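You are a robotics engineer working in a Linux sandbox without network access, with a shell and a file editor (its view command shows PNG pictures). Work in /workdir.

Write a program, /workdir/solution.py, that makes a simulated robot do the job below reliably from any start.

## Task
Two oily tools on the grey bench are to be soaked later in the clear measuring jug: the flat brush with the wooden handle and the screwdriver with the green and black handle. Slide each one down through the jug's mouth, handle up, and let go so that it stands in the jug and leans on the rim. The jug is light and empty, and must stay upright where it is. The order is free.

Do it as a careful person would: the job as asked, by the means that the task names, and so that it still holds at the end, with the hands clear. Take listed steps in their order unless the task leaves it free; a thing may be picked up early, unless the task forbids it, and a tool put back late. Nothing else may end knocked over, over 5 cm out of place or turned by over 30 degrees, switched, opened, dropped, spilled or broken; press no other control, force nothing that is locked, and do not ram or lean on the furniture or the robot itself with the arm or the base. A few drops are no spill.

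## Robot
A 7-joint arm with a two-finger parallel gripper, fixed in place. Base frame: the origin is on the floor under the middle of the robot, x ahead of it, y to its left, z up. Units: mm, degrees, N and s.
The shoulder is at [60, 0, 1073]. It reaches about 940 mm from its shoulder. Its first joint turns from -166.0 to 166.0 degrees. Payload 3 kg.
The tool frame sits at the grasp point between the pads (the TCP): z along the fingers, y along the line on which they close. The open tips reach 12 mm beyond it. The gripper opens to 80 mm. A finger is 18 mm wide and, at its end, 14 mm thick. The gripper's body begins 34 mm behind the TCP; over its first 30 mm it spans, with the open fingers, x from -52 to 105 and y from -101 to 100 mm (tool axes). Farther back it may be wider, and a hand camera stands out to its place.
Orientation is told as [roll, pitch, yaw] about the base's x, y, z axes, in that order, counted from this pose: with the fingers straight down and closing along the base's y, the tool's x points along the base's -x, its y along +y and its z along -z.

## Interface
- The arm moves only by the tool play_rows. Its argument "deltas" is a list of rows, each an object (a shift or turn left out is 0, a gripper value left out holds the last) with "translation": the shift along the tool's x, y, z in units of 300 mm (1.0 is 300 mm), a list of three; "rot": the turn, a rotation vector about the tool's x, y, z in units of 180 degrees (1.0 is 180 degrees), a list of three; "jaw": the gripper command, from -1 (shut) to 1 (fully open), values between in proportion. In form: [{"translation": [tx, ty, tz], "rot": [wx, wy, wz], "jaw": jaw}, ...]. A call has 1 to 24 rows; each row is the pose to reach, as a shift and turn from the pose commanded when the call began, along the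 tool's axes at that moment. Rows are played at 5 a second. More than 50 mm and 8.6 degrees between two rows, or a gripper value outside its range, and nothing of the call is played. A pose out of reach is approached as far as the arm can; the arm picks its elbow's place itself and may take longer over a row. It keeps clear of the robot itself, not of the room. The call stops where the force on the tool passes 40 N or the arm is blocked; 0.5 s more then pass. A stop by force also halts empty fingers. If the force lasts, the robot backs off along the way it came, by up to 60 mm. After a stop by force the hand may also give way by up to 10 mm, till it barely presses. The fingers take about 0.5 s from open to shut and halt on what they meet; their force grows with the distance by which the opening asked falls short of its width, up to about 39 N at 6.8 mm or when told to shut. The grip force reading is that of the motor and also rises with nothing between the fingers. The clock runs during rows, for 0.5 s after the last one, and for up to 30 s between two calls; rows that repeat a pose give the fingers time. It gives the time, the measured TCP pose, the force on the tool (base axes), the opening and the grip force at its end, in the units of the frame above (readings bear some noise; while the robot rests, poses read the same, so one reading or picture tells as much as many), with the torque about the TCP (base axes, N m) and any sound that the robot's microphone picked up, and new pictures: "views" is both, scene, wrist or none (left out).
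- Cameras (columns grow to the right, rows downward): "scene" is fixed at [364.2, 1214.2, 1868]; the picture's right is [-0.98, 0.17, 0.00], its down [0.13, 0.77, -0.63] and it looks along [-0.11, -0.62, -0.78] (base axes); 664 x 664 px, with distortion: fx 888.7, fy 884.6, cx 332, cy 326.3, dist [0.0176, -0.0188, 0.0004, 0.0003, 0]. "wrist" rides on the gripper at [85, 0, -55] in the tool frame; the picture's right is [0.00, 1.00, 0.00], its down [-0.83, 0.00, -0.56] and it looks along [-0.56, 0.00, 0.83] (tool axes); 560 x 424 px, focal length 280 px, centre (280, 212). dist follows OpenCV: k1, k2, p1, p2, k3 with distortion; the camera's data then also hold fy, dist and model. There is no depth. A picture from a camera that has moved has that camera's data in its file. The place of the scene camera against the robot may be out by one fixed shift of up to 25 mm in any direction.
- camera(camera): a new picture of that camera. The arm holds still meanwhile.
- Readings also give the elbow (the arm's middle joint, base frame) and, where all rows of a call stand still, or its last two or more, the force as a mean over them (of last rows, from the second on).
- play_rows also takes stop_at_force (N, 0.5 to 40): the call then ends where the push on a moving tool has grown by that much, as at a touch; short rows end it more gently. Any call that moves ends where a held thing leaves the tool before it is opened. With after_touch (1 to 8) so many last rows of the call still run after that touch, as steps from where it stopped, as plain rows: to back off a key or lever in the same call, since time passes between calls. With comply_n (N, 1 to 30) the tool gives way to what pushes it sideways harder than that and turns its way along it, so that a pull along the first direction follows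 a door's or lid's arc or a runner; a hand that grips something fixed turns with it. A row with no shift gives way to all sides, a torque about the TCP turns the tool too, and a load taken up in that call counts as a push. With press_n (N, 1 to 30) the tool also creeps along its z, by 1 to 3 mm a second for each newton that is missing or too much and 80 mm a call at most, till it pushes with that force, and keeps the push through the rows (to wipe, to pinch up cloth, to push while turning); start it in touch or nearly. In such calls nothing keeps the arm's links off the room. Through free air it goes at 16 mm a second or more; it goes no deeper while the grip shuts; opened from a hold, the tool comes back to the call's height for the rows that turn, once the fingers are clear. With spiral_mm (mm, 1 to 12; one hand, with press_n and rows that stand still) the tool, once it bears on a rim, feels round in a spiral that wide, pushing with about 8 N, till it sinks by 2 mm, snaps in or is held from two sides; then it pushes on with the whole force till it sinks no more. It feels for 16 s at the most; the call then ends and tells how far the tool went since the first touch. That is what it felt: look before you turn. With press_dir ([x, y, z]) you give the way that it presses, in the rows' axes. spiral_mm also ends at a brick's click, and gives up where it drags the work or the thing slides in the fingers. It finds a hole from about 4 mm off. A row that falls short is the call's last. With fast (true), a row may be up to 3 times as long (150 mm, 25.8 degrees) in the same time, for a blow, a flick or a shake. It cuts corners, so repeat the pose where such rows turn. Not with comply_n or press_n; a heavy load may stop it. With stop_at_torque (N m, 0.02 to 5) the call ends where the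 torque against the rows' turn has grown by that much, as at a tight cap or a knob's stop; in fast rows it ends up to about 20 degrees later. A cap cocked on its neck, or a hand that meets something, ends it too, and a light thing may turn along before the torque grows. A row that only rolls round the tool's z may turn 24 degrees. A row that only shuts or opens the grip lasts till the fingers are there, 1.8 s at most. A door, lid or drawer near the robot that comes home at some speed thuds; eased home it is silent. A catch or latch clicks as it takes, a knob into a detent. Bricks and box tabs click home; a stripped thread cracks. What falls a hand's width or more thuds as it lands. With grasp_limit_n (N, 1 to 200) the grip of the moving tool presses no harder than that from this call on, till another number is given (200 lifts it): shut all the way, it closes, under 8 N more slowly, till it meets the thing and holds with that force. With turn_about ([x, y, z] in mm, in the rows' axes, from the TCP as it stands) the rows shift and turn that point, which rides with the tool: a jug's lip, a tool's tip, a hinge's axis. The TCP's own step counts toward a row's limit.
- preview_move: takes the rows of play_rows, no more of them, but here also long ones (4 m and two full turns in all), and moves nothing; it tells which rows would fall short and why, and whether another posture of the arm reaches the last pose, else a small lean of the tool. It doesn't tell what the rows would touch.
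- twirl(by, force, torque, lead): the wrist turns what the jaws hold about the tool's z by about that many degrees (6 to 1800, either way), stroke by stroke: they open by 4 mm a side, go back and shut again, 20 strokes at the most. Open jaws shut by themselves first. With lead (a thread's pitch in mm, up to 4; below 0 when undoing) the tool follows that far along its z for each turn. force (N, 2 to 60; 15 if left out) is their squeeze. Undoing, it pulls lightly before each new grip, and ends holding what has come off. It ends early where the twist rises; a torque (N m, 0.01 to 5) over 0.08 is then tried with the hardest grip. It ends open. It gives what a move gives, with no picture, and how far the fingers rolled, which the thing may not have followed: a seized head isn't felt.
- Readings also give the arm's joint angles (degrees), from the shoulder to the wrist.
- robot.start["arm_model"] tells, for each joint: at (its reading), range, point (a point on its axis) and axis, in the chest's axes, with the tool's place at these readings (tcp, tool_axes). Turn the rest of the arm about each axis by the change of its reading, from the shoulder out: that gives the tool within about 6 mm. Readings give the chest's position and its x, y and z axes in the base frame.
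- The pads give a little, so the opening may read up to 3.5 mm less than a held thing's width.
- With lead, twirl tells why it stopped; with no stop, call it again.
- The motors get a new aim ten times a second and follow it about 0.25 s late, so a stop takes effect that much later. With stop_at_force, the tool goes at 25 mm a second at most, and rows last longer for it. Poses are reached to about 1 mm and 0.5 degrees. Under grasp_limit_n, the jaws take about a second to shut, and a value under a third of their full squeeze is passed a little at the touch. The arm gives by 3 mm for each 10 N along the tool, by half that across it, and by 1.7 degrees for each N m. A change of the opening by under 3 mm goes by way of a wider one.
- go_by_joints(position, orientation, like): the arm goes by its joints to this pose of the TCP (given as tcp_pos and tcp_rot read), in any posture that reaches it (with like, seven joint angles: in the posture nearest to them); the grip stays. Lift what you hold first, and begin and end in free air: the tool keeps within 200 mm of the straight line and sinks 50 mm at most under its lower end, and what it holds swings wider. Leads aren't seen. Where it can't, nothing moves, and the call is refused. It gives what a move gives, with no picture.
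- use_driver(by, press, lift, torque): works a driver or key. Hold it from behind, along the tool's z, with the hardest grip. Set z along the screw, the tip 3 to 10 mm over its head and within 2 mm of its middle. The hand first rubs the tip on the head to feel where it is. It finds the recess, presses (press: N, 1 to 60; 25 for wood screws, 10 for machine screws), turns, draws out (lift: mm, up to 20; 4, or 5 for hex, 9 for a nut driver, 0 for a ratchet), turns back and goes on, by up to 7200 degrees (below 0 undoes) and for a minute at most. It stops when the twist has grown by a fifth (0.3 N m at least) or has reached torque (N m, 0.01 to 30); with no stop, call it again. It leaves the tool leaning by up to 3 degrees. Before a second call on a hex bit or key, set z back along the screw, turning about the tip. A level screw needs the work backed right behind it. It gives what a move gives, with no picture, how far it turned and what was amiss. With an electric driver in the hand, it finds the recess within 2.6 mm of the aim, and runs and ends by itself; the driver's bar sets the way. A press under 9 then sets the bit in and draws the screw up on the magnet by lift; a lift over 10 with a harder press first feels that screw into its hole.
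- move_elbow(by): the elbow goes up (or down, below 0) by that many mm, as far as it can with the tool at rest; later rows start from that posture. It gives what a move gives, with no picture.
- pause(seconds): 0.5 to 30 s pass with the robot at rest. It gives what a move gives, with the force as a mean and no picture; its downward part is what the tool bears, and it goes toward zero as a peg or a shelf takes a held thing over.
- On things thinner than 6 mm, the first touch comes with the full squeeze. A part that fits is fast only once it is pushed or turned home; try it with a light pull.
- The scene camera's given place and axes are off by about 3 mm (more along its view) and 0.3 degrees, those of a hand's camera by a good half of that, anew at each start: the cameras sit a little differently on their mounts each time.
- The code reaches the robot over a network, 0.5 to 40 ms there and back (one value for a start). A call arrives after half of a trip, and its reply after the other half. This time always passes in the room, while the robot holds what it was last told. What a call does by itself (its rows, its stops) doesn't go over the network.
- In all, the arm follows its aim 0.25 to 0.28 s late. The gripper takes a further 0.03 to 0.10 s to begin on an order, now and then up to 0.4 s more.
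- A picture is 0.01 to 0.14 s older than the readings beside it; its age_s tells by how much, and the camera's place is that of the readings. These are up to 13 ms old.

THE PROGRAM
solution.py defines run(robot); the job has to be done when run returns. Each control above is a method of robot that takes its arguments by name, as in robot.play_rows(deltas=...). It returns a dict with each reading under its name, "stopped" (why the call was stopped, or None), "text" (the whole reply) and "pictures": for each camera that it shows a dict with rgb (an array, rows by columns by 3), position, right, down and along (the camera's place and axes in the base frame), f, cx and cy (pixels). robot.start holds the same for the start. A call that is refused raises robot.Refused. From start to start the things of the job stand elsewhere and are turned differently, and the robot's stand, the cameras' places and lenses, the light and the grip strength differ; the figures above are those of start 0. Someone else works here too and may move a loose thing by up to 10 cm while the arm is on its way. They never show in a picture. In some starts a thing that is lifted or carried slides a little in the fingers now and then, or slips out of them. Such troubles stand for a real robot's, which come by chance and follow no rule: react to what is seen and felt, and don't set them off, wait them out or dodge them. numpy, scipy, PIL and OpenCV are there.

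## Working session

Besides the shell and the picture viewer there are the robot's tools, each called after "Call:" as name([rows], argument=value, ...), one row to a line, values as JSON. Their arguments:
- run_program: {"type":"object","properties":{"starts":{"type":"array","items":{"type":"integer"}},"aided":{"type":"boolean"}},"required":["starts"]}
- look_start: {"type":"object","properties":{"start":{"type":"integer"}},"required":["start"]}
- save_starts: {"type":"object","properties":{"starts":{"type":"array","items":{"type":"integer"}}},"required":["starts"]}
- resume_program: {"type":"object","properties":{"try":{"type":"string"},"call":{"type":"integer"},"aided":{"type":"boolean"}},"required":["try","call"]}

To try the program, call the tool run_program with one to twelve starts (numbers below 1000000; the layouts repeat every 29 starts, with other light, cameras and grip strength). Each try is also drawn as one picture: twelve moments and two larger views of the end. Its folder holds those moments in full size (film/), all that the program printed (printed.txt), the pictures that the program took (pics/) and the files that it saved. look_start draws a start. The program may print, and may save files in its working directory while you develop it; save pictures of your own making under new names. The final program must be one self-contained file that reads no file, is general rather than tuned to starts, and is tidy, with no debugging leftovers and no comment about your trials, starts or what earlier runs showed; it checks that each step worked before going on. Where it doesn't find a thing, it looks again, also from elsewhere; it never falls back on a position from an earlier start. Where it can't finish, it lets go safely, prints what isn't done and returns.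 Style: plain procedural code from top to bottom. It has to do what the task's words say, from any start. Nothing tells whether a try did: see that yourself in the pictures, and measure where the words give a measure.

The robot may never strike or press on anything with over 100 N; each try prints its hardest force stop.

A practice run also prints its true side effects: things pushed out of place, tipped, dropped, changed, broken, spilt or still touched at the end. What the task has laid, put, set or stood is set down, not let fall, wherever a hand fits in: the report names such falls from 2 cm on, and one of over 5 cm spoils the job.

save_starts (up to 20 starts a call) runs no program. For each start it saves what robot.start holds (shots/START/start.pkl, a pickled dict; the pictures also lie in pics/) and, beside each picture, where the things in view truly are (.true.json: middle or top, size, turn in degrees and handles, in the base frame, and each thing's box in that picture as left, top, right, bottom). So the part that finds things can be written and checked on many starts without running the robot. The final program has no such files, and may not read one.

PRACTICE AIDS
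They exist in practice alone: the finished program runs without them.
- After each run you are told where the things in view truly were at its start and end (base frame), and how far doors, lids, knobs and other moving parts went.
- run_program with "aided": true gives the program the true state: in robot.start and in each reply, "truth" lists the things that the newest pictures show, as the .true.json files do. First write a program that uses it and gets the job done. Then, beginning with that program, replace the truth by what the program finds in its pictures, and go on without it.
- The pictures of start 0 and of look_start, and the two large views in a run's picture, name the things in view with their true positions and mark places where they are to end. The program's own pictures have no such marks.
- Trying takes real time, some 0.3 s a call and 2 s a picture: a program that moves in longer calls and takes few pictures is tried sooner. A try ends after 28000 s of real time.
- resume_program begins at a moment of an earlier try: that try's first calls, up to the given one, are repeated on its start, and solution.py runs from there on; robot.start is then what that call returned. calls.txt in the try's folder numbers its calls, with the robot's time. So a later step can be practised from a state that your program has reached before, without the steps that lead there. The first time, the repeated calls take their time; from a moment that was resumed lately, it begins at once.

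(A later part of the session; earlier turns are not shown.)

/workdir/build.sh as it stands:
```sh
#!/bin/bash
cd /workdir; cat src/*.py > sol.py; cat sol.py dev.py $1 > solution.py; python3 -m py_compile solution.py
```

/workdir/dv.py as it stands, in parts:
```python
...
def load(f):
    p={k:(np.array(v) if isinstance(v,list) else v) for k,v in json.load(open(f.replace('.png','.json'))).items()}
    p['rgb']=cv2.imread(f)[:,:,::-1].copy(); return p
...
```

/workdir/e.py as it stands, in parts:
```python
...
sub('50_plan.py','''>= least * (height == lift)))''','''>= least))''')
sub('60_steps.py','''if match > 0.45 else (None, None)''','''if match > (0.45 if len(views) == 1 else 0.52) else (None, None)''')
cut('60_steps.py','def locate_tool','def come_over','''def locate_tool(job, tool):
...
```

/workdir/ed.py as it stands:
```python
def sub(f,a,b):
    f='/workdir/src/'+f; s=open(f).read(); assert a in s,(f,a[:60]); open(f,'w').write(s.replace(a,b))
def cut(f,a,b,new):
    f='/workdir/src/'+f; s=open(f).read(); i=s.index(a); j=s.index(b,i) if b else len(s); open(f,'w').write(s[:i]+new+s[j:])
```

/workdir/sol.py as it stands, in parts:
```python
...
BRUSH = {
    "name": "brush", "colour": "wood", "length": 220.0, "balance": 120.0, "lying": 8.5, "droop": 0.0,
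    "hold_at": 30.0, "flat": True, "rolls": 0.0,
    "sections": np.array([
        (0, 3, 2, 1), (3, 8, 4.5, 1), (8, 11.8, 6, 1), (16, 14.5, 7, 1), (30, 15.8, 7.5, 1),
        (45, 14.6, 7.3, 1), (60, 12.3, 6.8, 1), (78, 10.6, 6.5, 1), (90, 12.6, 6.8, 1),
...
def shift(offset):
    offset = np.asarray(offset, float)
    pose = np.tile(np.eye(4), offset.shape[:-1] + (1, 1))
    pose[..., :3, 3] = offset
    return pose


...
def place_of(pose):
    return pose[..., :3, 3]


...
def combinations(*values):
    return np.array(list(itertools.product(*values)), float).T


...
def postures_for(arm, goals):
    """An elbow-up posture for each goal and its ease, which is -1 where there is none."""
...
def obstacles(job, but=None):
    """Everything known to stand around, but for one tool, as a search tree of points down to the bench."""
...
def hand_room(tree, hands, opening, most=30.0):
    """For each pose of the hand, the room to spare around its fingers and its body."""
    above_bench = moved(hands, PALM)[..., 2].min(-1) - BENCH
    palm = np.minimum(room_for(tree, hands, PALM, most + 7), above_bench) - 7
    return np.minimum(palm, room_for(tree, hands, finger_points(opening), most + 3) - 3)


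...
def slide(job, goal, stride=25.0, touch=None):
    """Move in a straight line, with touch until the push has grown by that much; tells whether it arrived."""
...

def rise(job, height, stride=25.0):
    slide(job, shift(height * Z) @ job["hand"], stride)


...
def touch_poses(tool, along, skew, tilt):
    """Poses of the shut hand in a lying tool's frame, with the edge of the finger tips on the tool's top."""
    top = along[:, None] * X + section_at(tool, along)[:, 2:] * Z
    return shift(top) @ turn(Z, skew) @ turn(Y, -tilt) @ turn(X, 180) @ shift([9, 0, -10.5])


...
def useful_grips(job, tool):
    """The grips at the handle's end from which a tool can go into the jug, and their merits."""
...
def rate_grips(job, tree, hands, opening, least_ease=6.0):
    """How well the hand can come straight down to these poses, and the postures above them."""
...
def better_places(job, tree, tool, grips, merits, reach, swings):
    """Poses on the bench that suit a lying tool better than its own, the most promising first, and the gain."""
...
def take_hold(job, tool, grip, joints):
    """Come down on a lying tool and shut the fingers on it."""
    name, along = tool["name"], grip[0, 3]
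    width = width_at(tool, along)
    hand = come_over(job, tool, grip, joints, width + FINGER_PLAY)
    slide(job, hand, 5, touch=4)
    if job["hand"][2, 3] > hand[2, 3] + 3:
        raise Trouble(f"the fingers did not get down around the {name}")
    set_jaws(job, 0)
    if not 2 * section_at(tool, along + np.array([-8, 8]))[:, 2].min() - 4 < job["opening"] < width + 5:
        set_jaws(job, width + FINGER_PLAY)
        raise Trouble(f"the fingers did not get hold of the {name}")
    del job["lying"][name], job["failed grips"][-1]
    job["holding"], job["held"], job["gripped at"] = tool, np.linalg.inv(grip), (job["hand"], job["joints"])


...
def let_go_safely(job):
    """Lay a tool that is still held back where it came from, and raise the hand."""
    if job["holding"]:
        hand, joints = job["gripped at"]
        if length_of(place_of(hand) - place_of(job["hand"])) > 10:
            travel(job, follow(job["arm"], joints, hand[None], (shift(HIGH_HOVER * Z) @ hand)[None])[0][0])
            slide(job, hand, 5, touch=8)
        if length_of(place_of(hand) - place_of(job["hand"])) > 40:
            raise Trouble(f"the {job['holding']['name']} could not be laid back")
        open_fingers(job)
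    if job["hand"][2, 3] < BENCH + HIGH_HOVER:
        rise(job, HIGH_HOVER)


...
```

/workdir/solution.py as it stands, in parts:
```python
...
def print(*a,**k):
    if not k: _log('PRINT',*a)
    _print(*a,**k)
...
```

```bash
cd /workdir && python3 - <<'E'
from ed import *
sub('40_move.py','''def rise(job, height, stride=25.0):''','''def descend(job, goal, touch):
    """Come down to a pose close over the bench, the last millimetres slowly."""
    if slide(job, shift(5 * Z) @ goal, 5, touch):
        slide(job, goal, 1.2, touch)


def rise(job, height, stride=25.0):''')
sub('60_steps.py','''    slide(job, hand, 5, touch=4)
    if job["hand"][2, 3] > hand[2, 3] + 3:''','''    descend(job, hand, touch=4)
    if job["hand"][2, 3] > hand[2, 3] + 3:''')
sub('60_steps.py','''            slide(job, hand, 5, touch=8)''','''            descend(job, hand, touch=8)''')
E
./build.sh && cp sol.py solution.py && python3 - <<'E'
import ast,re
s=open('/workdir/solution.py').read(); t=ast.parse(s)
names=[n.name for n in t.body if isinstance(n,(ast.FunctionDef,ast.ClassDef))]
for n in t.body:
    if isinstance(n,ast.Assign):
        names+=[x.id for tg in n.targets for x in ast.walk(tg) if isinstance(x,ast.Name)]
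print('unused',[n for n in names if len(re.findall(r'\b'+n+r'\b',s))<2])
print('long',[i+1 for i,l in enumerate(s.splitlines()) if len(l)>120], len(s.splitlines()))
print([l for l in s.splitlines() if re.search(r'truth|open\(|pickle|dev',l)])
E
```

```text
unused ['run']
long [] 1365
[]
```

Call:
run_program(starts=[312,313,314,315,316,317,318,319,320,321,322,323])

```text
start 312: the program ran to its end; ended at 303 s after 172 calls; force stops 0; side effects: none; picture: runs/028_start312/film.png
truly, at the start (base frame, mm): chip brush middle [360.0, 239.0, 738.0], turned 81.0 degrees; measuring jug middle [554.0, 189.0, 802.0], turned 3.0 degrees; cross screwdriver middle [857.0, 120.0, 745.0], turned 41.0 degrees
truly, at the end (base frame, mm): chip brush middle [535.0, 225.0, 839.0], turned -87.0 degrees; measuring jug middle [553.0, 189.0, 802.0], turned 3.0 degrees; cross screwdriver middle [546.0, 192.0, 822.0], turned 172.0 degrees; milled heart middle [595.0, 386.0, 743.0], turned 4.0 degrees; milled heart middle [661.0, 386.0, 743.0], turned -3.0 degrees; parts tray middle [659.0, 385.0, 739.0], turned 1.0 degrees
Trouble: the screwdriver no longer lies where it lay.
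Both tools stand in the jug.

start 313: the program ran to its end; ended at 259 s after 155 calls; force stops 0; side effects: none; picture: runs/028_start313/film.png
truly, at the start (base frame, mm): chip brush middle [392.0, 679.0, 738.0], turned 150.0 degrees; measuring jug middle [341.0, 490.0, 802.0], turned -83.0 degrees; cross screwdriver middle [316.0, 263.0, 745.0], turned 177.0 degrees
truly, at the end (base frame, mm): chip brush middle [377.0, 505.0, 840.0], turned -179.0 degrees; measuring jug middle [341.0, 490.0, 802.0], turned -83.0 degrees; cross screwdriver middle [336.0, 511.0, 823.0], turned -104.0 degrees; milled heart middle [536.0, 411.0, 743.0], turned -93.0 degrees; milled heart middle [536.0, 477.0, 743.0], turned -86.0 degrees; parts tray middle [535.0, 413.0, 739.0], turned -89.0 degrees; aluminium blank middle [510.0, 216.0, 771.0], turned -90.0 degrees; aluminium blank middle [560.0, 216.0, 771.0], turned -90.0 degrees; aluminium blank middle [510.0, 131.0, 771.0], turned -90.0 degrees; blank rack middle [535.0, 173.0, 741.0], turned -90.0 degrees
truly, parts that move: light switch turns from 0 (shut) to 60 (open) degrees: 60 at the start, 60 to 60 on the way, 60 at the end; main switch turns from 0 (shut) to 90 (open) degrees: 90 at the start, 90 to 90 on the way, 90 at the end; vice switch turns from 0 (shut) to 60 (open) degrees: 0 at the start, 0 to 0 on the way, 0 at the end
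Trouble: the brush slipped out of the fingers.
Both tools stand in the jug.

start 314: the program ran to its end; ended at 251 s after 146 calls; force stops 1, the hardest at 40 N; side effects: none; picture: runs/028_start314/film.png
truly, at the start (base frame, mm): chip brush middle [925.0, 86.0, 738.0], turned 55.0 degrees; measuring jug middle [651.0, 42.0, 802.0], turned -117.0 degrees; cross screwdriver middle [360.0, -257.0, 745.0], turned -121.0 degrees; aluminium blank middle [473.0, -335.0, 771.0], turned -135.0 degrees; aluminium blank middle [533.0, -275.0, 771.0], turned -135.0 degrees
truly, at the end (base frame, mm): chip brush middle [659.0, 95.0, 840.0], turned -89.0 degrees; measuring jug middle [651.0, 42.0, 802.0], turned -117.0 degrees; cross screwdriver middle [661.0, 57.0, 824.0], turned -180.0 degrees; milled heart middle [736.0, -108.0, 743.0], turned -131.0 degrees; milled heart middle [690.0, -155.0, 743.0], turned -138.0 degrees; parts tray middle [690.0, -153.0, 739.0], turned -134.0 degrees; aluminium blank middle [533.0, -275.0, 771.0], turned -135.0 degrees
truly, parts that move: light switch turns from 0 (shut) to 60 (open) degrees: 60 at the start, 60 to 60 on the way, 60 at the end; main switch turns from 0 (shut) to 90 (open) degrees: 90 at the start, 90 to 90 on the way, 90 at the end; vice switch turns from 0 (shut) to 60 (open) degrees: 0 at the start, 0 to 0 on the way, 0 at the end; program switch turns from 0 (shut) to 60 (open) degrees: 0 at the start, 0 to 0 on the way, 0 at the end; table button slides from 0 (shut) to 4 (open) mm: -0 at the start, -0 to -0 on the way, -0 at the end
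Both tools stand in the jug.

start 315: the program ran to its end; ended at 304 s after 174 calls; force stops 0; side effects: none; picture: runs/028_start315/film.png
truly, at the start (base frame, mm): chip brush middle [240.0, 305.0, 738.0], turned -110.0 degrees; measuring jug middle [322.0, 533.0, 802.0], turned -138.0 degrees; cross screwdriver middle [666.0, 545.0, 745.0], turned -156.0 degrees
truly, at the end (base frame, mm): chip brush middle [331.0, 580.0, 840.0], turned -89.0 degrees; measuring jug middle [322.0, 533.0, 802.0], turned -138.0 degrees; cross screwdriver middle [336.0, 546.0, 824.0], turned 180.0 degrees; milled heart middle [267.0, 731.0, 743.0], turned 49.0 degrees; milled heart middle [314.0, 778.0, 743.0], turned 42.0 degrees; parts tray middle [313.0, 776.0, 739.0], turned 46.0 degrees
Trouble: the brush no longer lies where it lay.
Both tools stand in the jug.

start 316: the program ran to its end; ended at 327 s after 191 calls; force stops 0; side effects: none; picture: runs/028_start316/film.png
truly, at the start (base frame, mm): chip brush middle [837.0, 267.0, 738.0], turned -90.0 degrees; measuring jug middle [679.0, 74.0, 802.0], turned 68.0 degrees; cross screwdriver middle [374.0, -128.0, 745.0], turned -127.0 degrees
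truly, at the end (base frame, mm): chip brush middle [656.0, 94.0, 840.0], turned -60.0 degrees; measuring jug middle [679.0, 74.0, 802.0], turned 68.0 degrees; cross screwdriver middle [678.0, 61.0, 824.0], turned -152.0 degrees; milled heart middle [805.0, -106.0, 743.0], turned -131.0 degrees; milled heart middle [758.0, -152.0, 743.0], turned -138.0 degrees; parts tray middle [759.0, -150.0, 739.0], turned -134.0 degrees; aluminium blank middle [601.0, -272.0, 771.0], turned -135.0 degrees
truly, parts that move: light switch turns from 0 (shut) to 60 (open) degrees: 60 at the start, 60 to 60 on the way, 60 at the end; main switch turns from 0 (shut) to 90 (open) degrees: 90 at the start, 90 to 90 on the way, 90 at the end; vice switch turns from 0 (shut) to 60 (open) degrees: 0 at the start, 0 to 0 on the way, 0 at the end; program switch turns from 0 (shut) to 60 (open) degrees: 0 at the start, 0 to 0 on the way, 0 at the end
Trouble: the screwdriver slipped out of the fingers.
Both tools stand in the jug.

start 317: the program ran to its end; ended at 269 s after 152 calls; force stops 0; side effects: none; picture: runs/028_start317/film.png
truly, at the start (base frame, mm): chip brush middle [500.0, 693.0, 738.0], turned -177.0 degrees; measuring jug middle [373.0, 487.0, 802.0], turned 179.0 degrees; cross screwdriver middle [374.0, -74.0, 745.0], turned -151.0 degrees; aluminium blank middle [510.0, 55.0, 771.0], turned -90.0 degrees; light switch middle [528.0, -155.0, 782.0], turned to 60.0 degrees (shut 0.0, open 60.0); main switch middle [602.0, -158.0, 795.0], turned to 90.0 degrees (shut 0.0, open 90.0); aluminium blank middle [510.0, 140.0, 771.0], turned -90.0 degrees; aluminium blank middle [560.0, 140.0, 771.0], turned -90.0 degrees; vice switch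 middle [528.0, -225.0, 782.0], turned to 0.0 degrees (shut 0.0, open 60.0); blank rack middle [535.0, 98.0, 741.0], turned -90.0 degrees; program switch middle [528.0, -300.0, 782.0], turned to 0.0 degrees (shut 0.0, open 60.0)
truly, at the end (base frame, mm): chip brush middle [359.0, 517.0, 842.0], turned -46.0 degrees; measuring jug middle [373.0, 487.0, 802.0], turned 179.0 degrees; cross screwdriver middle [391.0, 489.0, 824.0], turned -137.0 degrees; milled heart middle [536.0, 402.0, 743.0], turned -86.0 degrees; milled heart middle [536.0, 336.0, 743.0], turned -93.0 degrees; parts tray middle [535.0, 338.0, 739.0], turned -89.0 degrees; aluminium blank middle [510.0, 140.0, 771.0], turned -90.0 degrees
truly, parts that move: light switch turns from 0 (shut) to 60 (open) degrees: 60 at the start, 60 to 60 on the way, 60 at the end; main switch turns from 0 (shut) to 90 (open) degrees: 90 at the start, 90 to 90 on the way, 90 at the end; vice switch turns from 0 (shut) to 60 (open) degrees: 0 at the start, 0 to 0 on the way, 0 at the end; program switch turns from 0 (shut) to 60 (open) degrees: 0 at the start, 0 to 0 on the way, 0 at the end; table button slides from 0 (shut) to 4 (open) mm: -0 at the start, -0 to -0 on the way, -0 at the end; reset button slides from 0 (shut) to 4 (open) mm: -0 at the start, -0 to -0 on the way, -0 at the end; stop button slides from 0 (shut) to 4 (open) mm: -0 at the start, -0 to -0 on the way, -0 at the end
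Both tools stand in the jug.

start 318: the program ran to its end; ended at 465 s after 277 calls; force stops 0; side effects: none; picture: runs/028_start318/film.png
truly, at the start (base frame, mm): chip brush middle [925.0, 151.0, 738.0], turned -1.0 degrees; measuring jug middle [600.0, 23.0, 802.0], turned 120.0 degrees; cross screwdriver middle [436.0, -268.0, 745.0], turned -141.0 degrees; aluminium blank middle [501.0, -362.0, 771.0], turned -135.0 degrees; light switch middle [441.0, -448.0, 782.0], turned to 60.0 degrees (shut 0.0, open 60.0); aluminium blank middle [561.0, -301.0, 771.0], turned -135.0 degrees; vice switch middle [391.0, -497.0, 782.0], turned to 0.0 degrees (shut 0.0, open 60.0); main switch middle [491.0, -502.0, 795.0], turned to 90.0 degrees (shut 0.0, open 90.0); aluminium blank middle [597.0, -337.0, 771.0], turned -135.0 degrees; blank rack middle [549.0, -349.0, 741.0], turned -135.0 degrees; program switch middle [338.0, -550.0, 782.0], turned to 0.0 degrees (shut 0.0, open 60.0)
truly, at the end (base frame, mm): chip brush middle [617.0, 51.0, 842.0], turned -103.0 degrees; measuring jug middle [600.0, 23.0, 802.0], turned 120.0 degrees; cross screwdriver middle [611.0, 9.0, 824.0], turned 163.0 degrees; milled heart middle [718.0, -181.0, 743.0], turned -138.0 degrees; milled heart middle [765.0, -135.0, 743.0], turned -131.0 degrees; parts tray middle [718.0, -179.0, 739.0], turned -134.0 degrees; aluminium blank middle [561.0, -301.0, 771.0], turned -135.0 degrees; aluminium blank middle [597.0, -337.0, 771.0], turned -135.0 degrees
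truly, parts that move: light switch turns from 0 (shut) to 60 (open) degrees: 60 at the start, 60 to 60 on the way, 60 at the end; vice switch turns from 0 (shut) to 60 (open) degrees: 0 at the start, 0 to 0 on the way, 0 at the end; main switch turns from 0 (shut) to 90 (open) degrees: 90 at the start, 90 to 90 on the way, 90 at the end; program switch turns from 0 (shut) to 60 (open) degrees: 0 at the start, 0 to 0 on the way, 0 at the end; table button slides from 0 (shut) to 4 (open) mm: -0 at the start, -0 to -0 on the way, -0 at the end
Trouble: the screwdriver slipped out of the fingers.
Trouble: the screwdriver slipped out of the fingers.
Trouble: the brush slipped out of the fingers.
Both tools stand in the jug.

start 319: the program ran to its end; ended at 254 s after 145 calls; force stops 0; side effects: none; picture: runs/028_start319/film.png
truly, at the start (base frame, mm): chip brush middle [359.0, 695.0, 738.0], turned 150.0 degrees; measuring jug middle [356.0, 484.0, 802.0], turned 40.0 degrees; cross screwdriver middle [364.0, 178.0, 745.0], turned 22.0 degrees
truly, at the end (base frame, mm): chip brush middle [312.0, 497.0, 841.0], turned -30.0 degrees; measuring jug middle [356.0, 484.0, 802.0], turned 40.0 degrees; cross screwdriver middle [345.0, 480.0, 824.0], turned -121.0 degrees; milled heart middle [536.0, 415.0, 743.0], turned -86.0 degrees; milled heart middle [536.0, 349.0, 743.0], turned -93.0 degrees; parts tray middle [535.0, 351.0, 739.0], turned -89.0 degrees; aluminium blank middle [510.0, 153.0, 771.0], turned -90.0 degrees
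truly, parts that move: light switch turns from 0 (shut) to 60 (open) degrees: 60 at the start, 60 to 60 on the way, 60 at the end; main switch turns from 0 (shut) to 90 (open) degrees: 90 at the start, 90 to 90 on the way, 90 at the end; vice switch turns from 0 (shut) to 60 (open) degrees: 0 at the start, 0 to 0 on the way, 0 at the end
Both tools stand in the jug.

start 320: the program ran to its end; ended at 246 s after 142 calls; force stops 0; side effects: none; picture: runs/028_start320/film.png
truly, at the start (base frame, mm): chip brush middle [539.0, 714.0, 738.0], turned -8.0 degrees; measuring jug middle [408.0, 329.0, 802.0], turned -74.0 degrees; cross screwdriver middle [387.0, 96.0, 745.0], turned 66.0 degrees; light switch middle [628.0, 45.0, 782.0], turned to 60.0 degrees (shut 0.0, open 60.0); aluminium blank middle [557.0, 197.0, 771.0], turned -90.0 degrees
truly, at the end (base frame, mm): chip brush middle [366.0, 350.0, 840.0], turned -14.0 degrees; measuring jug middle [408.0, 329.0, 802.0], turned -74.0 degrees; cross screwdriver middle [401.0, 348.0, 824.0], turned -103.0 degrees; aluminium blank middle [557.0, 282.0, 771.0], turned -90.0 degrees; aluminium blank middle [557.0, 197.0, 771.0], turned -90.0 degrees; aluminium blank middle [607.0, 282.0, 771.0], turned -90.0 degrees; blank rack middle [582.0, 240.0, 741.0], turned -90.0 degrees; milled heart middle [583.0, 478.0, 743.0], turned -93.0 degrees; parts tray middle [582.0, 480.0, 739.0], turned -89.0 degrees; milled heart middle [583.0, 544.0, 743.0], turned -86.0 degrees
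truly, parts that move: light switch turns from 0 (shut) to 60 (open) degrees: 60 at the start, 60 to 60 on the way, 60 at the end; main switch turns from 0 (shut) to 90 (open) degrees: 90 at the start, 90 to 90 on the way, 90 at the end; vice switch turns from 0 (shut) to 60 (open) degrees: 0 at the start, 0 to 0 on the way, 0 at the end; program switch turns from 0 (shut) to 60 (open) degrees: 0 at the start, 0 to 0 on the way, 0 at the end; table button slides from 0 (shut) to 4 (open) mm: -0 at the start, -0 to -0 on the way, -0 at the end; reset button slides from 0 (shut) to 4 (open) mm: -0 at the start, -0 to -0 on the way, -0 at the end; stop button slides from 0 (shut) to 4 (open) mm: -0 at the start, -0 to -0 on the way, -0 at the end; start button slides from 0 (shut) to 4 (open) mm: -0 at the start, -0 to -0 on the way, -0 at the end
Both tools stand in the jug.

start 321: the program ran to its end; ended at 310 s after 181 calls; force stops 0; side effects: none; picture: runs/028_start321/film.png
truly, at the start (base frame, mm): chip brush middle [481.0, 710.0, 738.0], turned -126.0 degrees; measuring jug middle [301.0, 438.0, 802.0], turned 41.0 degrees; cross screwdriver middle [429.0, -35.0, 745.0], turned -76.0 degrees; aluminium blank middle [553.0, 182.0, 771.0], turned -90.0 degrees; milled heart middle [579.0, 378.0, 743.0], turned -93.0 degrees; parts tray middle [578.0, 380.0, 739.0], turned -89.0 degrees; aluminium blank middle [603.0, 182.0, 771.0], turned -90.0 degrees; milled heart middle [579.0, 444.0, 743.0], turned -86.0 degrees
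truly, at the end (base frame, mm): chip brush middle [255.0, 448.0, 841.0], turned -29.0 degrees; measuring jug middle [301.0, 438.0, 802.0], turned 41.0 degrees; cross screwdriver middle [291.0, 432.0, 824.0], turned -119.0 degrees; milled heart middle [579.0, 378.0, 743.0], turned -93.0 degrees; milled heart middle [579.0, 444.0, 743.0], turned -86.0 degrees; parts tray middle [578.0, 380.0, 739.0], turned -89.0 degrees
truly, parts that move: light switch turns from 0 (shut) to 60 (open) degrees: 60 at the start, 60 to 60 on the way, 60 at the end; vice switch turns from 0 (shut) to 60 (open) degrees: 0 at the start, 0 to 0 on the way, 0 at the end; main switch turns from 0 (shut) to 90 (open) degrees: 90 at the start, 90 to 90 on the way, 90 at the end; program switch turns from 0 (shut) to 60 (open) degrees: 0 at the start, 0 to 0 on the way, 0 at the end; table button slides from 0 (shut) to 4 (open) mm: -0 at the start, -0 to -0 on the way, -0 at the end; reset button slides from 0 (shut) to 4 (open) mm: -0 at the start, -0 to -0 on the way, -0 at the end; stop button slides from 0 (shut) to 4 (open) mm: -0 at the start, -0 to -0 on the way, -0 at the end; emergency stop slides from 0 (shut) to 8 (open) mm: 0 at the start, 0 to 0 on the way, 0 at the end
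Trouble: the brush no longer lies where it lay.
Both tools stand in the jug.

start 322: the program ran to its end; ended at 725 s after 445 calls; force stops 0; side effects: none; picture: runs/028_start322/film.png
truly, at the start (base frame, mm): chip brush middle [928.0, 140.0, 738.0], turned 91.0 degrees; measuring jug middle [550.0, -21.0, 802.0], turned -82.0 degrees; cross screwdriver middle [380.0, -166.0, 745.0], turned 176.0 degrees
truly, at the end (base frame, mm): chip brush middle [928.0, 140.0, 738.0], turned 91.0 degrees; measuring jug middle [550.0, -21.0, 802.0], turned -82.0 degrees; cross screwdriver middle [558.0, 5.0, 830.0], turned -137.0 degrees; milled heart middle [685.0, -143.0, 743.0], turned -138.0 degrees; aluminium blank middle [529.0, -263.0, 771.0], turned -135.0 degrees; parts tray middle [686.0, -141.0, 739.0], turned -134.0 degrees; milled heart middle [732.0, -96.0, 743.0], turned -131.0 degrees; aluminium blank middle [564.0, -299.0, 771.0], turned -135.0 degrees; aluminium blank middle [469.0, -323.0, 771.0], turned -135.0 degrees; blank rack middle [516.0, -311.0, 741.0], turned -135.0 degrees
truly, parts that move: light switch turns from 0 (shut) to 60 (open) degrees: 60 at the start, 60 to 60 on the way, 60 at the end; main switch turns from 0 (shut) to 90 (open) degrees: 90 at the start, 90 to 90 on the way, 90 at the end; vice switch turns from 0 (shut) to 60 (open) degrees: 0 at the start, 0 to 0 on the way, 0 at the end; program switch turns from 0 (shut) to 60 (open) degrees: 0 at the start, 0 to 0 on the way, 0 at the end; table button slides from 0 (shut) to 4 (open) mm: -0 at the start, -0 to -0 on the way, -0 at the end; reset button slides from 0 (shut) to 4 (open) mm: -0 at the start, -0 to -0 on the way, -0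 at the end; stop button slides from 0 (shut) to 4 (open) mm: -0 at the start, -0 to -0 on the way, -0 at the end; start button slides from 0 (shut) to 4 (open) mm: -0 at the start, -0 to -0 on the way, -0 at the end
Trouble: the handle of the brush cannot be reached.
Trouble: the handle of the brush cannot be reached.
Trouble: the handle of the brush cannot be reached.
Trouble: the handle of the brush cannot be reached.
Trouble: the handle of the brush cannot be reached.
Trouble: the handle of the brush cannot be reached.
Trouble: the handle of the brush cannot be reached.
Trouble: the handle of the brush cannot be reached.
Trouble: the handle of the brush cannot be reached.
Trouble: the handle of the brush cannot be reached.
Trouble: the handle of the brush cannot be reached.
Trouble: the handle of the brush cannot be reached.
Trouble: the handle of the brush cannot be reached.
Trouble: the handle of the brush cannot be reached.
Trouble: the handle of the brush cannot be reached.
Trouble: the handle of the brush cannot be reached.
Trouble: the handle of the brush cannot be reached.
Trouble: the handle of the brush cannot be reached.
Not seen standing in the jug: the brush.

start 323: the program ran to its end; ended at 316 s after 185 calls; force stops 0; side effects: none; picture: runs/028_start323/film.png
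truly, at the start (base frame, mm): chip brush middle [514.0, 362.0, 738.0], turned 70.0 degrees; measuring jug middle [584.0, 126.0, 802.0], turned 171.0 degrees; cross screwdriver middle [909.0, -45.0, 745.0], turned -161.0 degrees
truly, at the end (base frame, mm): chip brush middle [623.0, 156.0, 842.0], turned -134.0 degrees; measuring jug middle [584.0, 126.0, 802.0], turned 171.0 degrees; cross screwdriver middle [602.0, 122.0, 824.0], turned 134.0 degrees; milled heart middle [756.0, 345.0, 743.0], turned 4.0 degrees
Trouble: the brush slipped out of the fingers.
Both tools stand in the jug.
```

```bash
cd /workdir && cp sol.py sol_v028.py && ./build.sh
```

```text
(no output)
```

Call:
run_program(starts=[314,322], aided=true)

```text
start 314: the program ran to its end; ended at 241 s after 147 calls; force stops 0; side effects: none; picture: runs/029_start314/film.png
truly, at the start (base frame, mm): chip brush middle [925.0, 86.0, 738.0], turned 55.0 degrees; measuring jug middle [651.0, 42.0, 802.0], turned -117.0 degrees; cross screwdriver middle [360.0, -257.0, 745.0], turned -121.0 degrees; aluminium blank middle [473.0, -335.0, 771.0], turned -135.0 degrees; aluminium blank middle [533.0, -275.0, 771.0], turned -135.0 degrees
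truly, at the end (base frame, mm): chip brush middle [666.0, 18.0, 840.0], turned 106.0 degrees; measuring jug middle [651.0, 42.0, 802.0], turned -117.0 degrees; cross screwdriver middle [661.0, 58.0, 824.0], turned -165.0 degrees; milled heart middle [690.0, -155.0, 743.0], turned -138.0 degrees; milled heart middle [736.0, -108.0, 743.0], turned -131.0 degrees; parts tray middle [690.0, -153.0, 739.0], turned -134.0 degrees; aluminium blank middle [533.0, -275.0, 771.0], turned -135.0 degrees; aluminium blank middle [568.0, -310.0, 771.0], turned -135.0 degrees; blank rack middle [520.0, -322.0, 741.0], turned -135.0 degrees; aluminium blank middle [473.0, -335.0, 771.0], turned -135.0 degrees
truly, parts that move: light switch turns from 0 (shut) to 60 (open) degrees: 60 at the start, 60 to 60 on the way, 60 at the end; main switch turns from 0 (shut) to 90 (open) degrees: 90 at the start, 90 to 90 on the way, 90 at the end; vice switch turns from 0 (shut) to 60 (open) degrees: 0 at the start, 0 to 0 on the way, 0 at the end; program switch turns from 0 (shut) to 60 (open) degrees: 0 at the start, 0 to 0 on the way, 0 at the end; table button slides from 0 (shut) to 4 (open) mm: -0 at the start, -0 to -0 on the way, -0 at the end
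Both tools stand in the jug.

start 322: the program ran to its end; ended at 683 s after 448 calls; force stops 0; side effects: none; picture: runs/029_start322/film.png
truly, at the start (base frame, mm): chip brush middle [928.0, 140.0, 738.0], turned 91.0 degrees; measuring jug middle [550.0, -21.0, 802.0], turned -82.0 degrees; cross screwdriver middle [380.0, -166.0, 745.0], turned 176.0 degrees
truly, at the end (base frame, mm): chip brush middle [928.0, 140.0, 738.0], turned 91.0 degrees; measuring jug middle [550.0, -21.0, 802.0], turned -82.0 degrees; cross screwdriver middle [550.0, -3.0, 824.0], turned -133.0 degrees; milled heart middle [685.0, -143.0, 743.0], turned -138.0 degrees; aluminium blank middle [529.0, -263.0, 771.0], turned -135.0 degrees; parts tray middle [686.0, -141.0, 739.0], turned -134.0 degrees; milled heart middle [732.0, -96.0, 743.0], turned -131.0 degrees; aluminium blank middle [564.0, -299.0, 771.0], turned -135.0 degrees; aluminium blank middle [469.0, -323.0, 771.0], turned -135.0 degrees; blank rack middle [516.0, -311.0, 741.0], turned -135.0 degrees
truly, parts that move: light switch turns from 0 (shut) to 60 (open) degrees: 60 at the start, 60 to 60 on the way, 60 at the end; main switch turns from 0 (shut) to 90 (open) degrees: 90 at the start, 90 to 90 on the way, 90 at the end; vice switch turns from 0 (shut) to 60 (open) degrees: 0 at the start, 0 to 0 on the way, 0 at the end; program switch turns from 0 (shut) to 60 (open) degrees: 0 at the start, 0 to 0 on the way, 0 at the end; table button slides from 0 (shut) to 4 (open) mm: -0 at the start, -0 to -0 on the way, -0 at the end; reset button slides from 0 (shut) to 4 (open) mm: -0 at the start, -0 to -0 on the way, -0 at the end; stop button slides from 0 (shut)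 to 4 (open) mm: -0 at the start, -0 to -0 on the way, -0 at the end; start button slides from 0 (shut) to 4 (open) mm: -0 at the start, -0 to -0 on the way, -0 at the end
Trouble: the handle of the brush cannot be reached.
Trouble: the handle of the brush cannot be reached.
Trouble: the handle of the brush cannot be reached.
Trouble: the handle of the brush cannot be reached.
Trouble: the handle of the brush cannot be reached.
Trouble: the handle of the brush cannot be reached.
Trouble: the handle of the brush cannot be reached.
Trouble: the handle of the brush cannot be reached.
Trouble: the handle of the brush cannot be reached.
Trouble: the handle of the brush cannot be reached.
Trouble: the handle of the brush cannot be reached.
Trouble: the handle of the brush cannot be reached.
Trouble: the handle of the brush cannot be reached.
Trouble: the handle of the brush cannot be reached.
Trouble: the handle of the brush cannot be reached.
Trouble: the handle of the brush cannot be reached.
Trouble: the handle of the brush cannot be reached.
Trouble: the handle of the brush cannot be reached.
Not seen standing in the jug: the brush.
```

View /workdir/runs/028_start322/film.png

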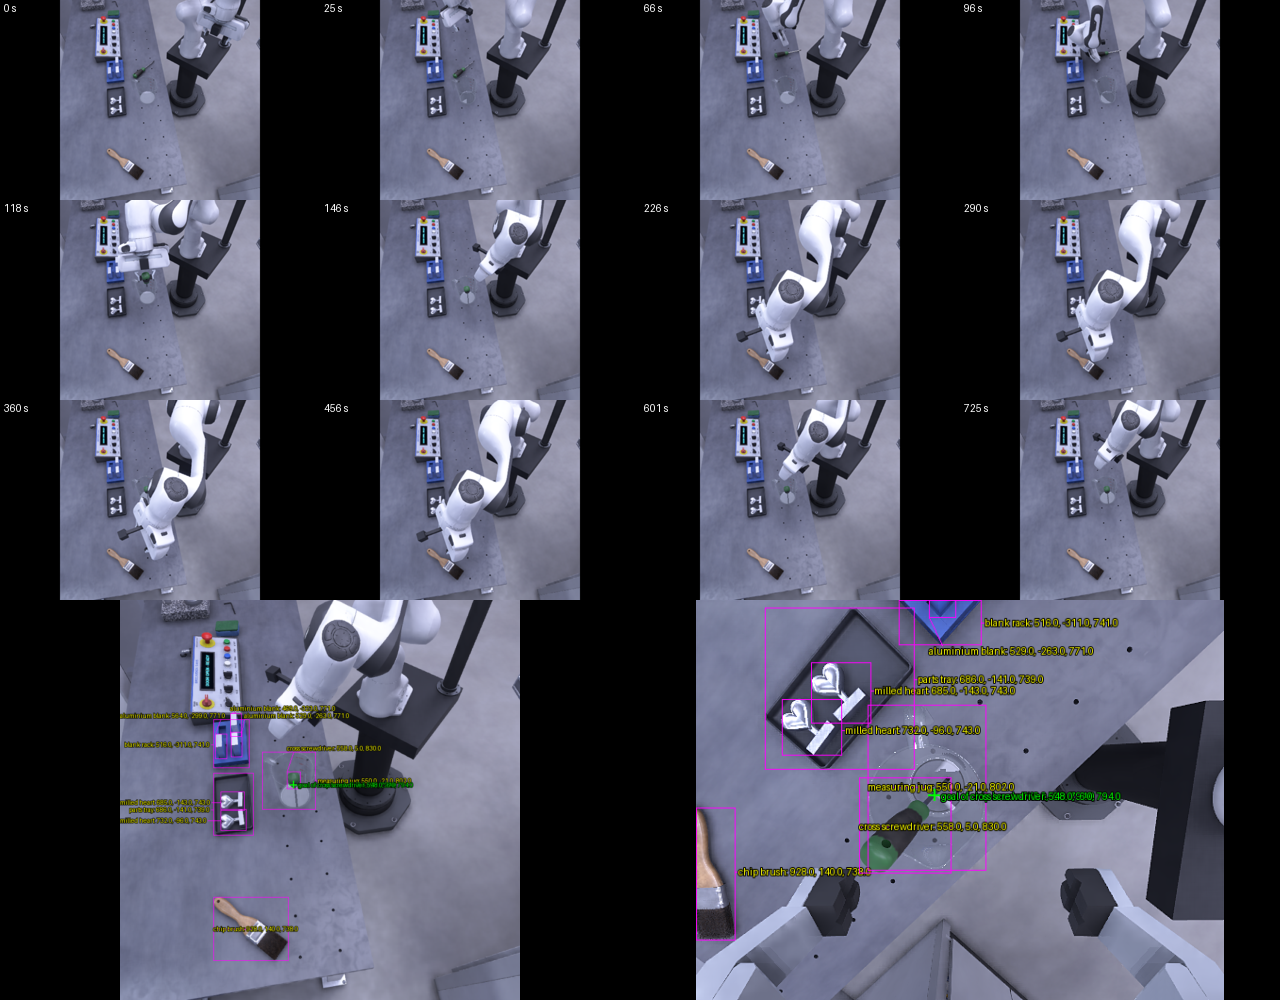

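```bash
cd /workdir && sed -n 1,50p runs/029_start322/dev.txt | cut -c1-200; cat runs/028_start314/calls.txt | tr '\n' ';' | cut -c1-4000; echo; python3 rep.py 029 | cut -c1-400
```

```text
  0.0  mount [-3.3, -0.9, -0.9]
  0.0  lying screwdriver 0.87 ([479, -180], 176) err mid [1.9, 6.3, -2.5] dir [-0.2, -3.5]
  0.0  lying brush 0.95 ([932, 26], 91) err mid [-4.6, -1.3, 0.5] dir [0.3, 0.0]
  0.0  jug v0 n1 0.34 [545, -10] -80 err [-3.3, -3.4] 1
 12.7 survey [545, -10] v4 t3.1
 12.7  jug v4 n4 0.61 [547, -5] -80 err [-0.8, 1.4] 1
 24.1 survey [408, -174] v8 t3.9
 24.1  lying screwdriver 0.81 ([483, -174], 175) err mid [-1.0, -0.9, -2.7] dir [-1.0, -3.5]
 24.1  free 0.87 flat 0.82 raised [-10.6, -0.4] roll -0 err mid [-2.2, -0.8, -2.7] dir [-0.6, 2.3]
 24.1  grips [40.6, 39.6, 33.5, 31.0, 33.4, 32.3] edge 166 foot 28 t2.6
 24.1  DRAG ([335, -299], 145, '22.6', 'lift', 3.0) t1.7
 24.1 take screwdriver [83.9, 0.0, 1.9] z [0.32, -0.0, -0.95] D
 39.8  hover v9 0.84 gap 2.3 err mid [-2.6, -0.1, -2.8] dir [-0.5, -3.5]
 45.2  holding w 27.1
 55.1 open; tip [-379.3, -177.9, 6.6]
 68.4 survey [276, -258] v13 t3.5
 68.4  lying screwdriver 0.82 ([333, -298], 145) err mid [-1.8, -0.4, -2.7] dir [0.1, -3.5]
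 68.4  free 0.88 flat 0.82 raised [-10.6, -1.0] roll 0 err mid [-2.6, -0.6, -3.4] dir [-0.4, 2.0]
 68.4  grips [40.5, 39.2, 33.7, 31.4, 33.3, 32.3] edge 145 foot 66 t3.0
 68.4 take screwdriver [26.0, 0.0, 0.0] z [0.55, -0.0, -0.83] D
 82.0  hover v14 0.81 gap 0.7 err mid [-1.7, 0.1, -2.7] dir [0.0, -3.5]
 87.4  holding w 32.8
 87.4  find_held v15 0.93 gap 4.1 tilt 31.2 [26.1, 0.0, 3.0] err mid [-3.0, 1.0, -2.9] dir [0.2, -1.1]
 91.0  find_held v16 0.94 gap 0.5 tilt 31.2 [26.6, 0.0, 3.3] err mid [-3.3, 0.2, -4.0] dir [0.2, -2.2]
 91.0  plan 480 ('tip', [-21, -12, 5], 'lean 23 to 30', 'hand tilt 34', 'score 39.1') t0.6
 97.0  find_held v17 0.94 gap 1.3 tilt 31.1 [27.2, 0.0, 3.8] err mid [-4.4, 0.6, -4.3] dir [0.6, -1.4]
 98.4  jug v17 n1 0.13 [526, -40] 95 err [-22.3, -32.9] 177
103.8 survey [547, -5] v19 t0.3
103.8  jug v19 n2 0.41 [549, -6] -85 err [0.8, 0.4] -3
103.8  find_held v20 0.93 gap 2.3 tilt 31.6 [27.6, 0.0, 3.5] err mid [-4.4, 0.4, -3.5] dir [-0.0, -1.2]
103.8  plan 480 ('tip', [-17, -17, 5], 'lean 23 to 45', 'hand tilt 34', 'score 39.2') t0.6
107.4  find_held v21 0.94 gap 2.9 tilt 31.7 [27.0, 0.0, 4.2] err mid [-3.6, 0.1, -3.9] dir [0.1, -0.7]
108.8  jug v21 n1 0.14 [454, -88] 120 err [-93.8, -81.8] -158
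112.6  jug v21 n1 0.20 [449, -103] 0 err [-99.1, -96.6] 82
112.6  find_held v22 0.94 gap 2.1 tilt 31.4 [27.3, 0.0, 4.2] err mid [-4.3, 0.3, -3.9] dir [0.6, -1.0]
117.2  find_held v23 0.94 gap 3.1 tilt 31.7 [27.4, 0.0, 4.3] err mid [-4.4, -0.3, -4.5] dir [-0.8, -1.8]
124.2    stop 75 play_rows stopped in row 11: the force on the tool changed by as much as was asked; the commanded pose now lies on the r [-0.2, 0.5, 0.3]
124.2    slide short 11.2 [-4, 8, 8, 140, 75, 22, -111]
124.2 open; tip [-15.9, -16.0, 8.0]
141.8 survey [549, -6] v27 t3.2
141.8  jug v27 n4 0.54 [549, -6] -80 err [0.8, 0.7] 1
141.8  standing screwdriver 0.91 tip [-28, -29, 3] lean 30 to 47 err mid [-1.2, 1.2, -7.5] dir [1.3, -5.7] rim -1.6
157.1 survey [929, 145] v31 t3.3
157.1  lying brush 0.95 ([931, 27], 91) err mid [-2.7, 0.1, 0.5] dir [0.4, 0.0]
157.1  free 0.96 flat 0.95 raised [3.4, 0.3] roll 1 err mid [-2.6, 0.2, 0.4] dir [0.3, -1.8]
157.1  grips [33.4, 28.7, 25.2, 23.5, 17.8, 19.5, 17.1] edge 99 foot 85 t1.3
157.1  DRAG None t1.0
157.1  STROKE None t0.3
157.1 PRINT Trouble: the handle of the brush cannot be reached.
172.1 survey [549, -6] v35 t3.7
1 5.2 s go_by_joints;2 7.1 s play_rows;3 7.1 s camera;4 8.7 s play_rows;5 9.8 s play_rows;6 9.8 s camera;7 11.4 s play_rows;8 11.4 s camera;9 13.1 s play_rows;10 13.2 s camera;11 20.2 s go_by_joints;12 21.3 s play_rows;13 21.3 s camera;14 22.9 s play_rows;15 22.9 s camera;16 24.4 s play_rows;17 25.6 s play_rows;18 25.6 s camera;19 27.1 s play_rows;20 27.2 s camera;21 37.9 s go_by_joints;22 39.2 s play_rows;23 43.4 s play_rows;24 43.4 s camera;25 46.0 s play_rows;26 47.7 s play_rows;27 49.0 s play_rows;28 50.2 s play_rows;29 52.9 s play_rows;30 54.2 s play_rows;31 55.5 s play_rows;32 57.5 s play_rows;33 58.6 s play_rows;34 60.0 s play_rows;35 62.1 s go_by_joints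;36 63.3 s play_rows;37 63.3 s camera;38 64.8 s play_rows;39 64.8 s camera;40 66.4 s play_rows;41 66.4 s camera;42 68.0 s play_rows;43 68.0 s camera;44 80.1 s go_by_joints;45 81.4 s play_rows;46 85.5 s play_rows;47 85.6 s camera;48 88.0 s play_rows;49 90.1 s play_rows;50 90.8 s play_rows;51 90.9 s camera;52 94.5 s play_rows;53 94.5 s camera;54 99.8 s go_by_joints;55 99.8 s camera;56 101.3 s play_rows;57 101.3 s camera;58 105.1 s play_rows;59 105.2 s camera;60 105.5 s camera;61 110.0 s play_rows;62 110.0 s camera;63 114.2 s play_rows;64 117.6 s play_rows;65 118.7 s play_rows;66 121.5 s play_rows;67 123.0 s play_rows;68 124.1 s play_rows;69 125.5 s play_rows;70 127.8 s go_by_joints;71 128.9 s play_rows;72 128.9 s camera;73 130.5 s play_rows;74 130.5 s camera;75 132.1 s play_rows;76 133.2 s play_rows;77 133.2 s camera;78 134.8 s play_rows;79 134.8 s camera;80 142.3 s go_by_joints;81 143.4 s play_rows;82 143.4 s camera;83 145.0 s play_rows;84 145.0 s camera;85 146.6 s play_rows;86 146.6 s camera;87 148.3 s play_rows;88 148.4 s camera;89 158.7 s go_by_joints;90 160.2 s play_rows;91 164.4 s play_rows;92 164.4 s camera;93 167.0 s play_rows;94 168.6 s play_rows;95 171.1 s play_rows;96 173.0 s play_rows;97 174.7 s play_rows;98 175.8 s go_by_joints;99 177.0 s play_rows;100 177.0 s camera;101 178.5 s play_rows;102 178.5 s camera;103 180.1 s play_rows;104 181.2 s play_rows;105 181.2 s camera;106 182.8 s play_rows;107 183.9 s play_rows;108 183.9 s camera;109 191.9 s go_by_joints;110 193.2 s play_rows;111 197.3 s play_rows;112 197.3 s camera;113 199.7 s play_rows;114 201.7 s play_rows;115 203.4 s play_rows;116 203.4 s camera;117 207.1 s play_rows;118 207.1 s camera;119 211.4 s go_by_joints;120 214.3 s go_by_joints;121 215.6 s play_rows;122 215.7 s camera;123 217.1 s play_rows;124 217.1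 s camera;125 220.8 s play_rows;126 220.8 s camera;127 221.2 s camera;128 225.2 s play_rows;129 225.2 s camera;130 229.5 s play_rows;131 233.1 s play_rows;132 234.4 s play_rows;133 237.2 s play_rows;134 238.7 s play_rows;135 240.1 s play_rows;136 242.5 s go_by_joints;137 243.6 s play_rows;138 243.6 s camera;139 245.2 s play_rows;140 245.2 s camera;141 246.7 s play_rows;142 247.9 s play_rows;143 247.9 s camera;144 249.4 s play_rows;145 250.6 s play_rows;146 250.6 s camera;

314: drag3 sc@42/0.55 nodrag sc@26/0.69 P23>15/h24 s.48 s.47 nodrag stroke br@30/0.64 P13>-75/h37 s.43 s.40 [240 Both tools stand in jug.] sc [-39,-10,2] 30>16 r-2.2 br [-1,-5,12] 18>-73 r1.0
322: drag3 sc@84/0.32 sc@26/0.55 P23>30/h34 s.13 L.41 P23>45/h34 s.14 s.20 nodrag nostroke [157 handle of brush cannot be reached.] nodrag nostroke [185 handle of brush cannot be reached.] nodrag nostroke [213 handle of brush cannot be reached.] nodrag nostroke [245 handle of brush cannot be reached.] nodrag nostroke [275 handle of brush cannot be reached.] nodrag nostroke [306 handle of brush can
```

```bash
cd /workdir && cat > t_322.py <<'E'
import pickle
from sol import *
D=pickle.load(open('runs/029_start322/dev.pkl','rb'))
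job=[j for j in D['jobs'] if 'brush' in j['lying']][0]; tool=BRUSH
pose=job['lying']['brush']; print(pose.round(2), job['arm']['points'][0])
tree=obstacles(job,but=tool); arm=job['arm']
grips,merits=useful_grips(job,tool)
skew,tilt=combinations(range(0,360,15),(15,30,45,55,65))
for along in np.arange(20,tool['length']-12,30.):
    hands=pose@touch_poses(tool,along+0*tilt,skew,tilt)
    j,e=postures_for(arm,hands); room=hand_room(tree,hands,0,12)
    sc,ab=rate_grips(job,tree,hands,0,2)
    print(along,[ (int(t),round(e[tilt==t].max()),round(room[tilt==t][e[tilt==t].argmax()]),round(sc[tilt==t].max(),1)) for t in np.unique(tilt)])
goals,gain=better_places(job,tree,tool,grips,merits,135,(0,)); print(len(goals),gain[:5].round(1),place_of(goals[:5]).round())
E
python3 t_322.py
```

```text
[[-2.0000e-02 -1.0000e+00  0.0000e+00  9.3072e+02]
 [ 1.0000e+00 -2.0000e-02  0.0000e+00  2.7300e+01]
 [ 0.0000e+00  0.0000e+00  1.0000e+00  7.3850e+02]
 [ 0.0000e+00  0.0000e+00  0.0000e+00  1.0000e+00]] [6.000e+01 1.000e-01 1.073e+03]
20.0 [(15, -1, 12, np.float64(-inf)), (30, 12, 12, np.float64(-inf)), (45, 19, 12, np.float64(-inf)), (55, 17, 7, np.float64(-inf)), (65, 15, -7, np.float64(-inf))]
50.0 [(15, -1, 12, np.float64(-inf)), (30, 6, 12, np.float64(-inf)), (45, 18, 12, np.float64(-inf)), (55, 17, 7, np.float64(-inf)), (65, 15, -7, np.float64(-inf))]
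80.0 [(15, -1, 12, np.float64(-inf)), (30, -1, 12, np.float64(-inf)), (45, 17, 12, np.float64(-inf)), (55, 15, 6, np.float64(-inf)), (65, 14, -8, np.float64(-inf))]
110.0 [(15, -1, 12, np.float64(-inf)), (30, -1, 12, np.float64(-inf)), (45, 16, 12, np.float64(-inf)), (55, 13, 7, np.float64(-inf)), (65, 13, -7, np.float64(-inf))]
140.0 [(15, -1, 12, np.float64(-inf)), (30, -1, 12, np.float64(-inf)), (45, 14, 12, np.float64(-inf)), (55, 12, 8, np.float64(-inf)), (65, 8, -7, np.float64(-inf))]
170.0 [(15, -1, 12, np.float64(-inf)), (30, -1, 12, np.float64(-inf)), (45, 10, 12, np.float64(-inf)), (55, 9, 8, np.float64(5.2)), (65, 8, -6, np.float64(-inf))]
200.0 [(15, -1, 12, np.float64(-inf)), (30, -1, 12, np.float64(-inf)), (45, -1, 12, np.float64(-inf)), (55, -1, 7, np.float64(-inf)), (65, -1, -7, np.float64(-inf))]
10 [95.  91.4 87.8 85.2 84.3] [[796.  27. 738.]
 [841.  27. 738.]
 [841. -18. 738.]
 [841. -63. 738.]
 [841.  72. 738.]]
```

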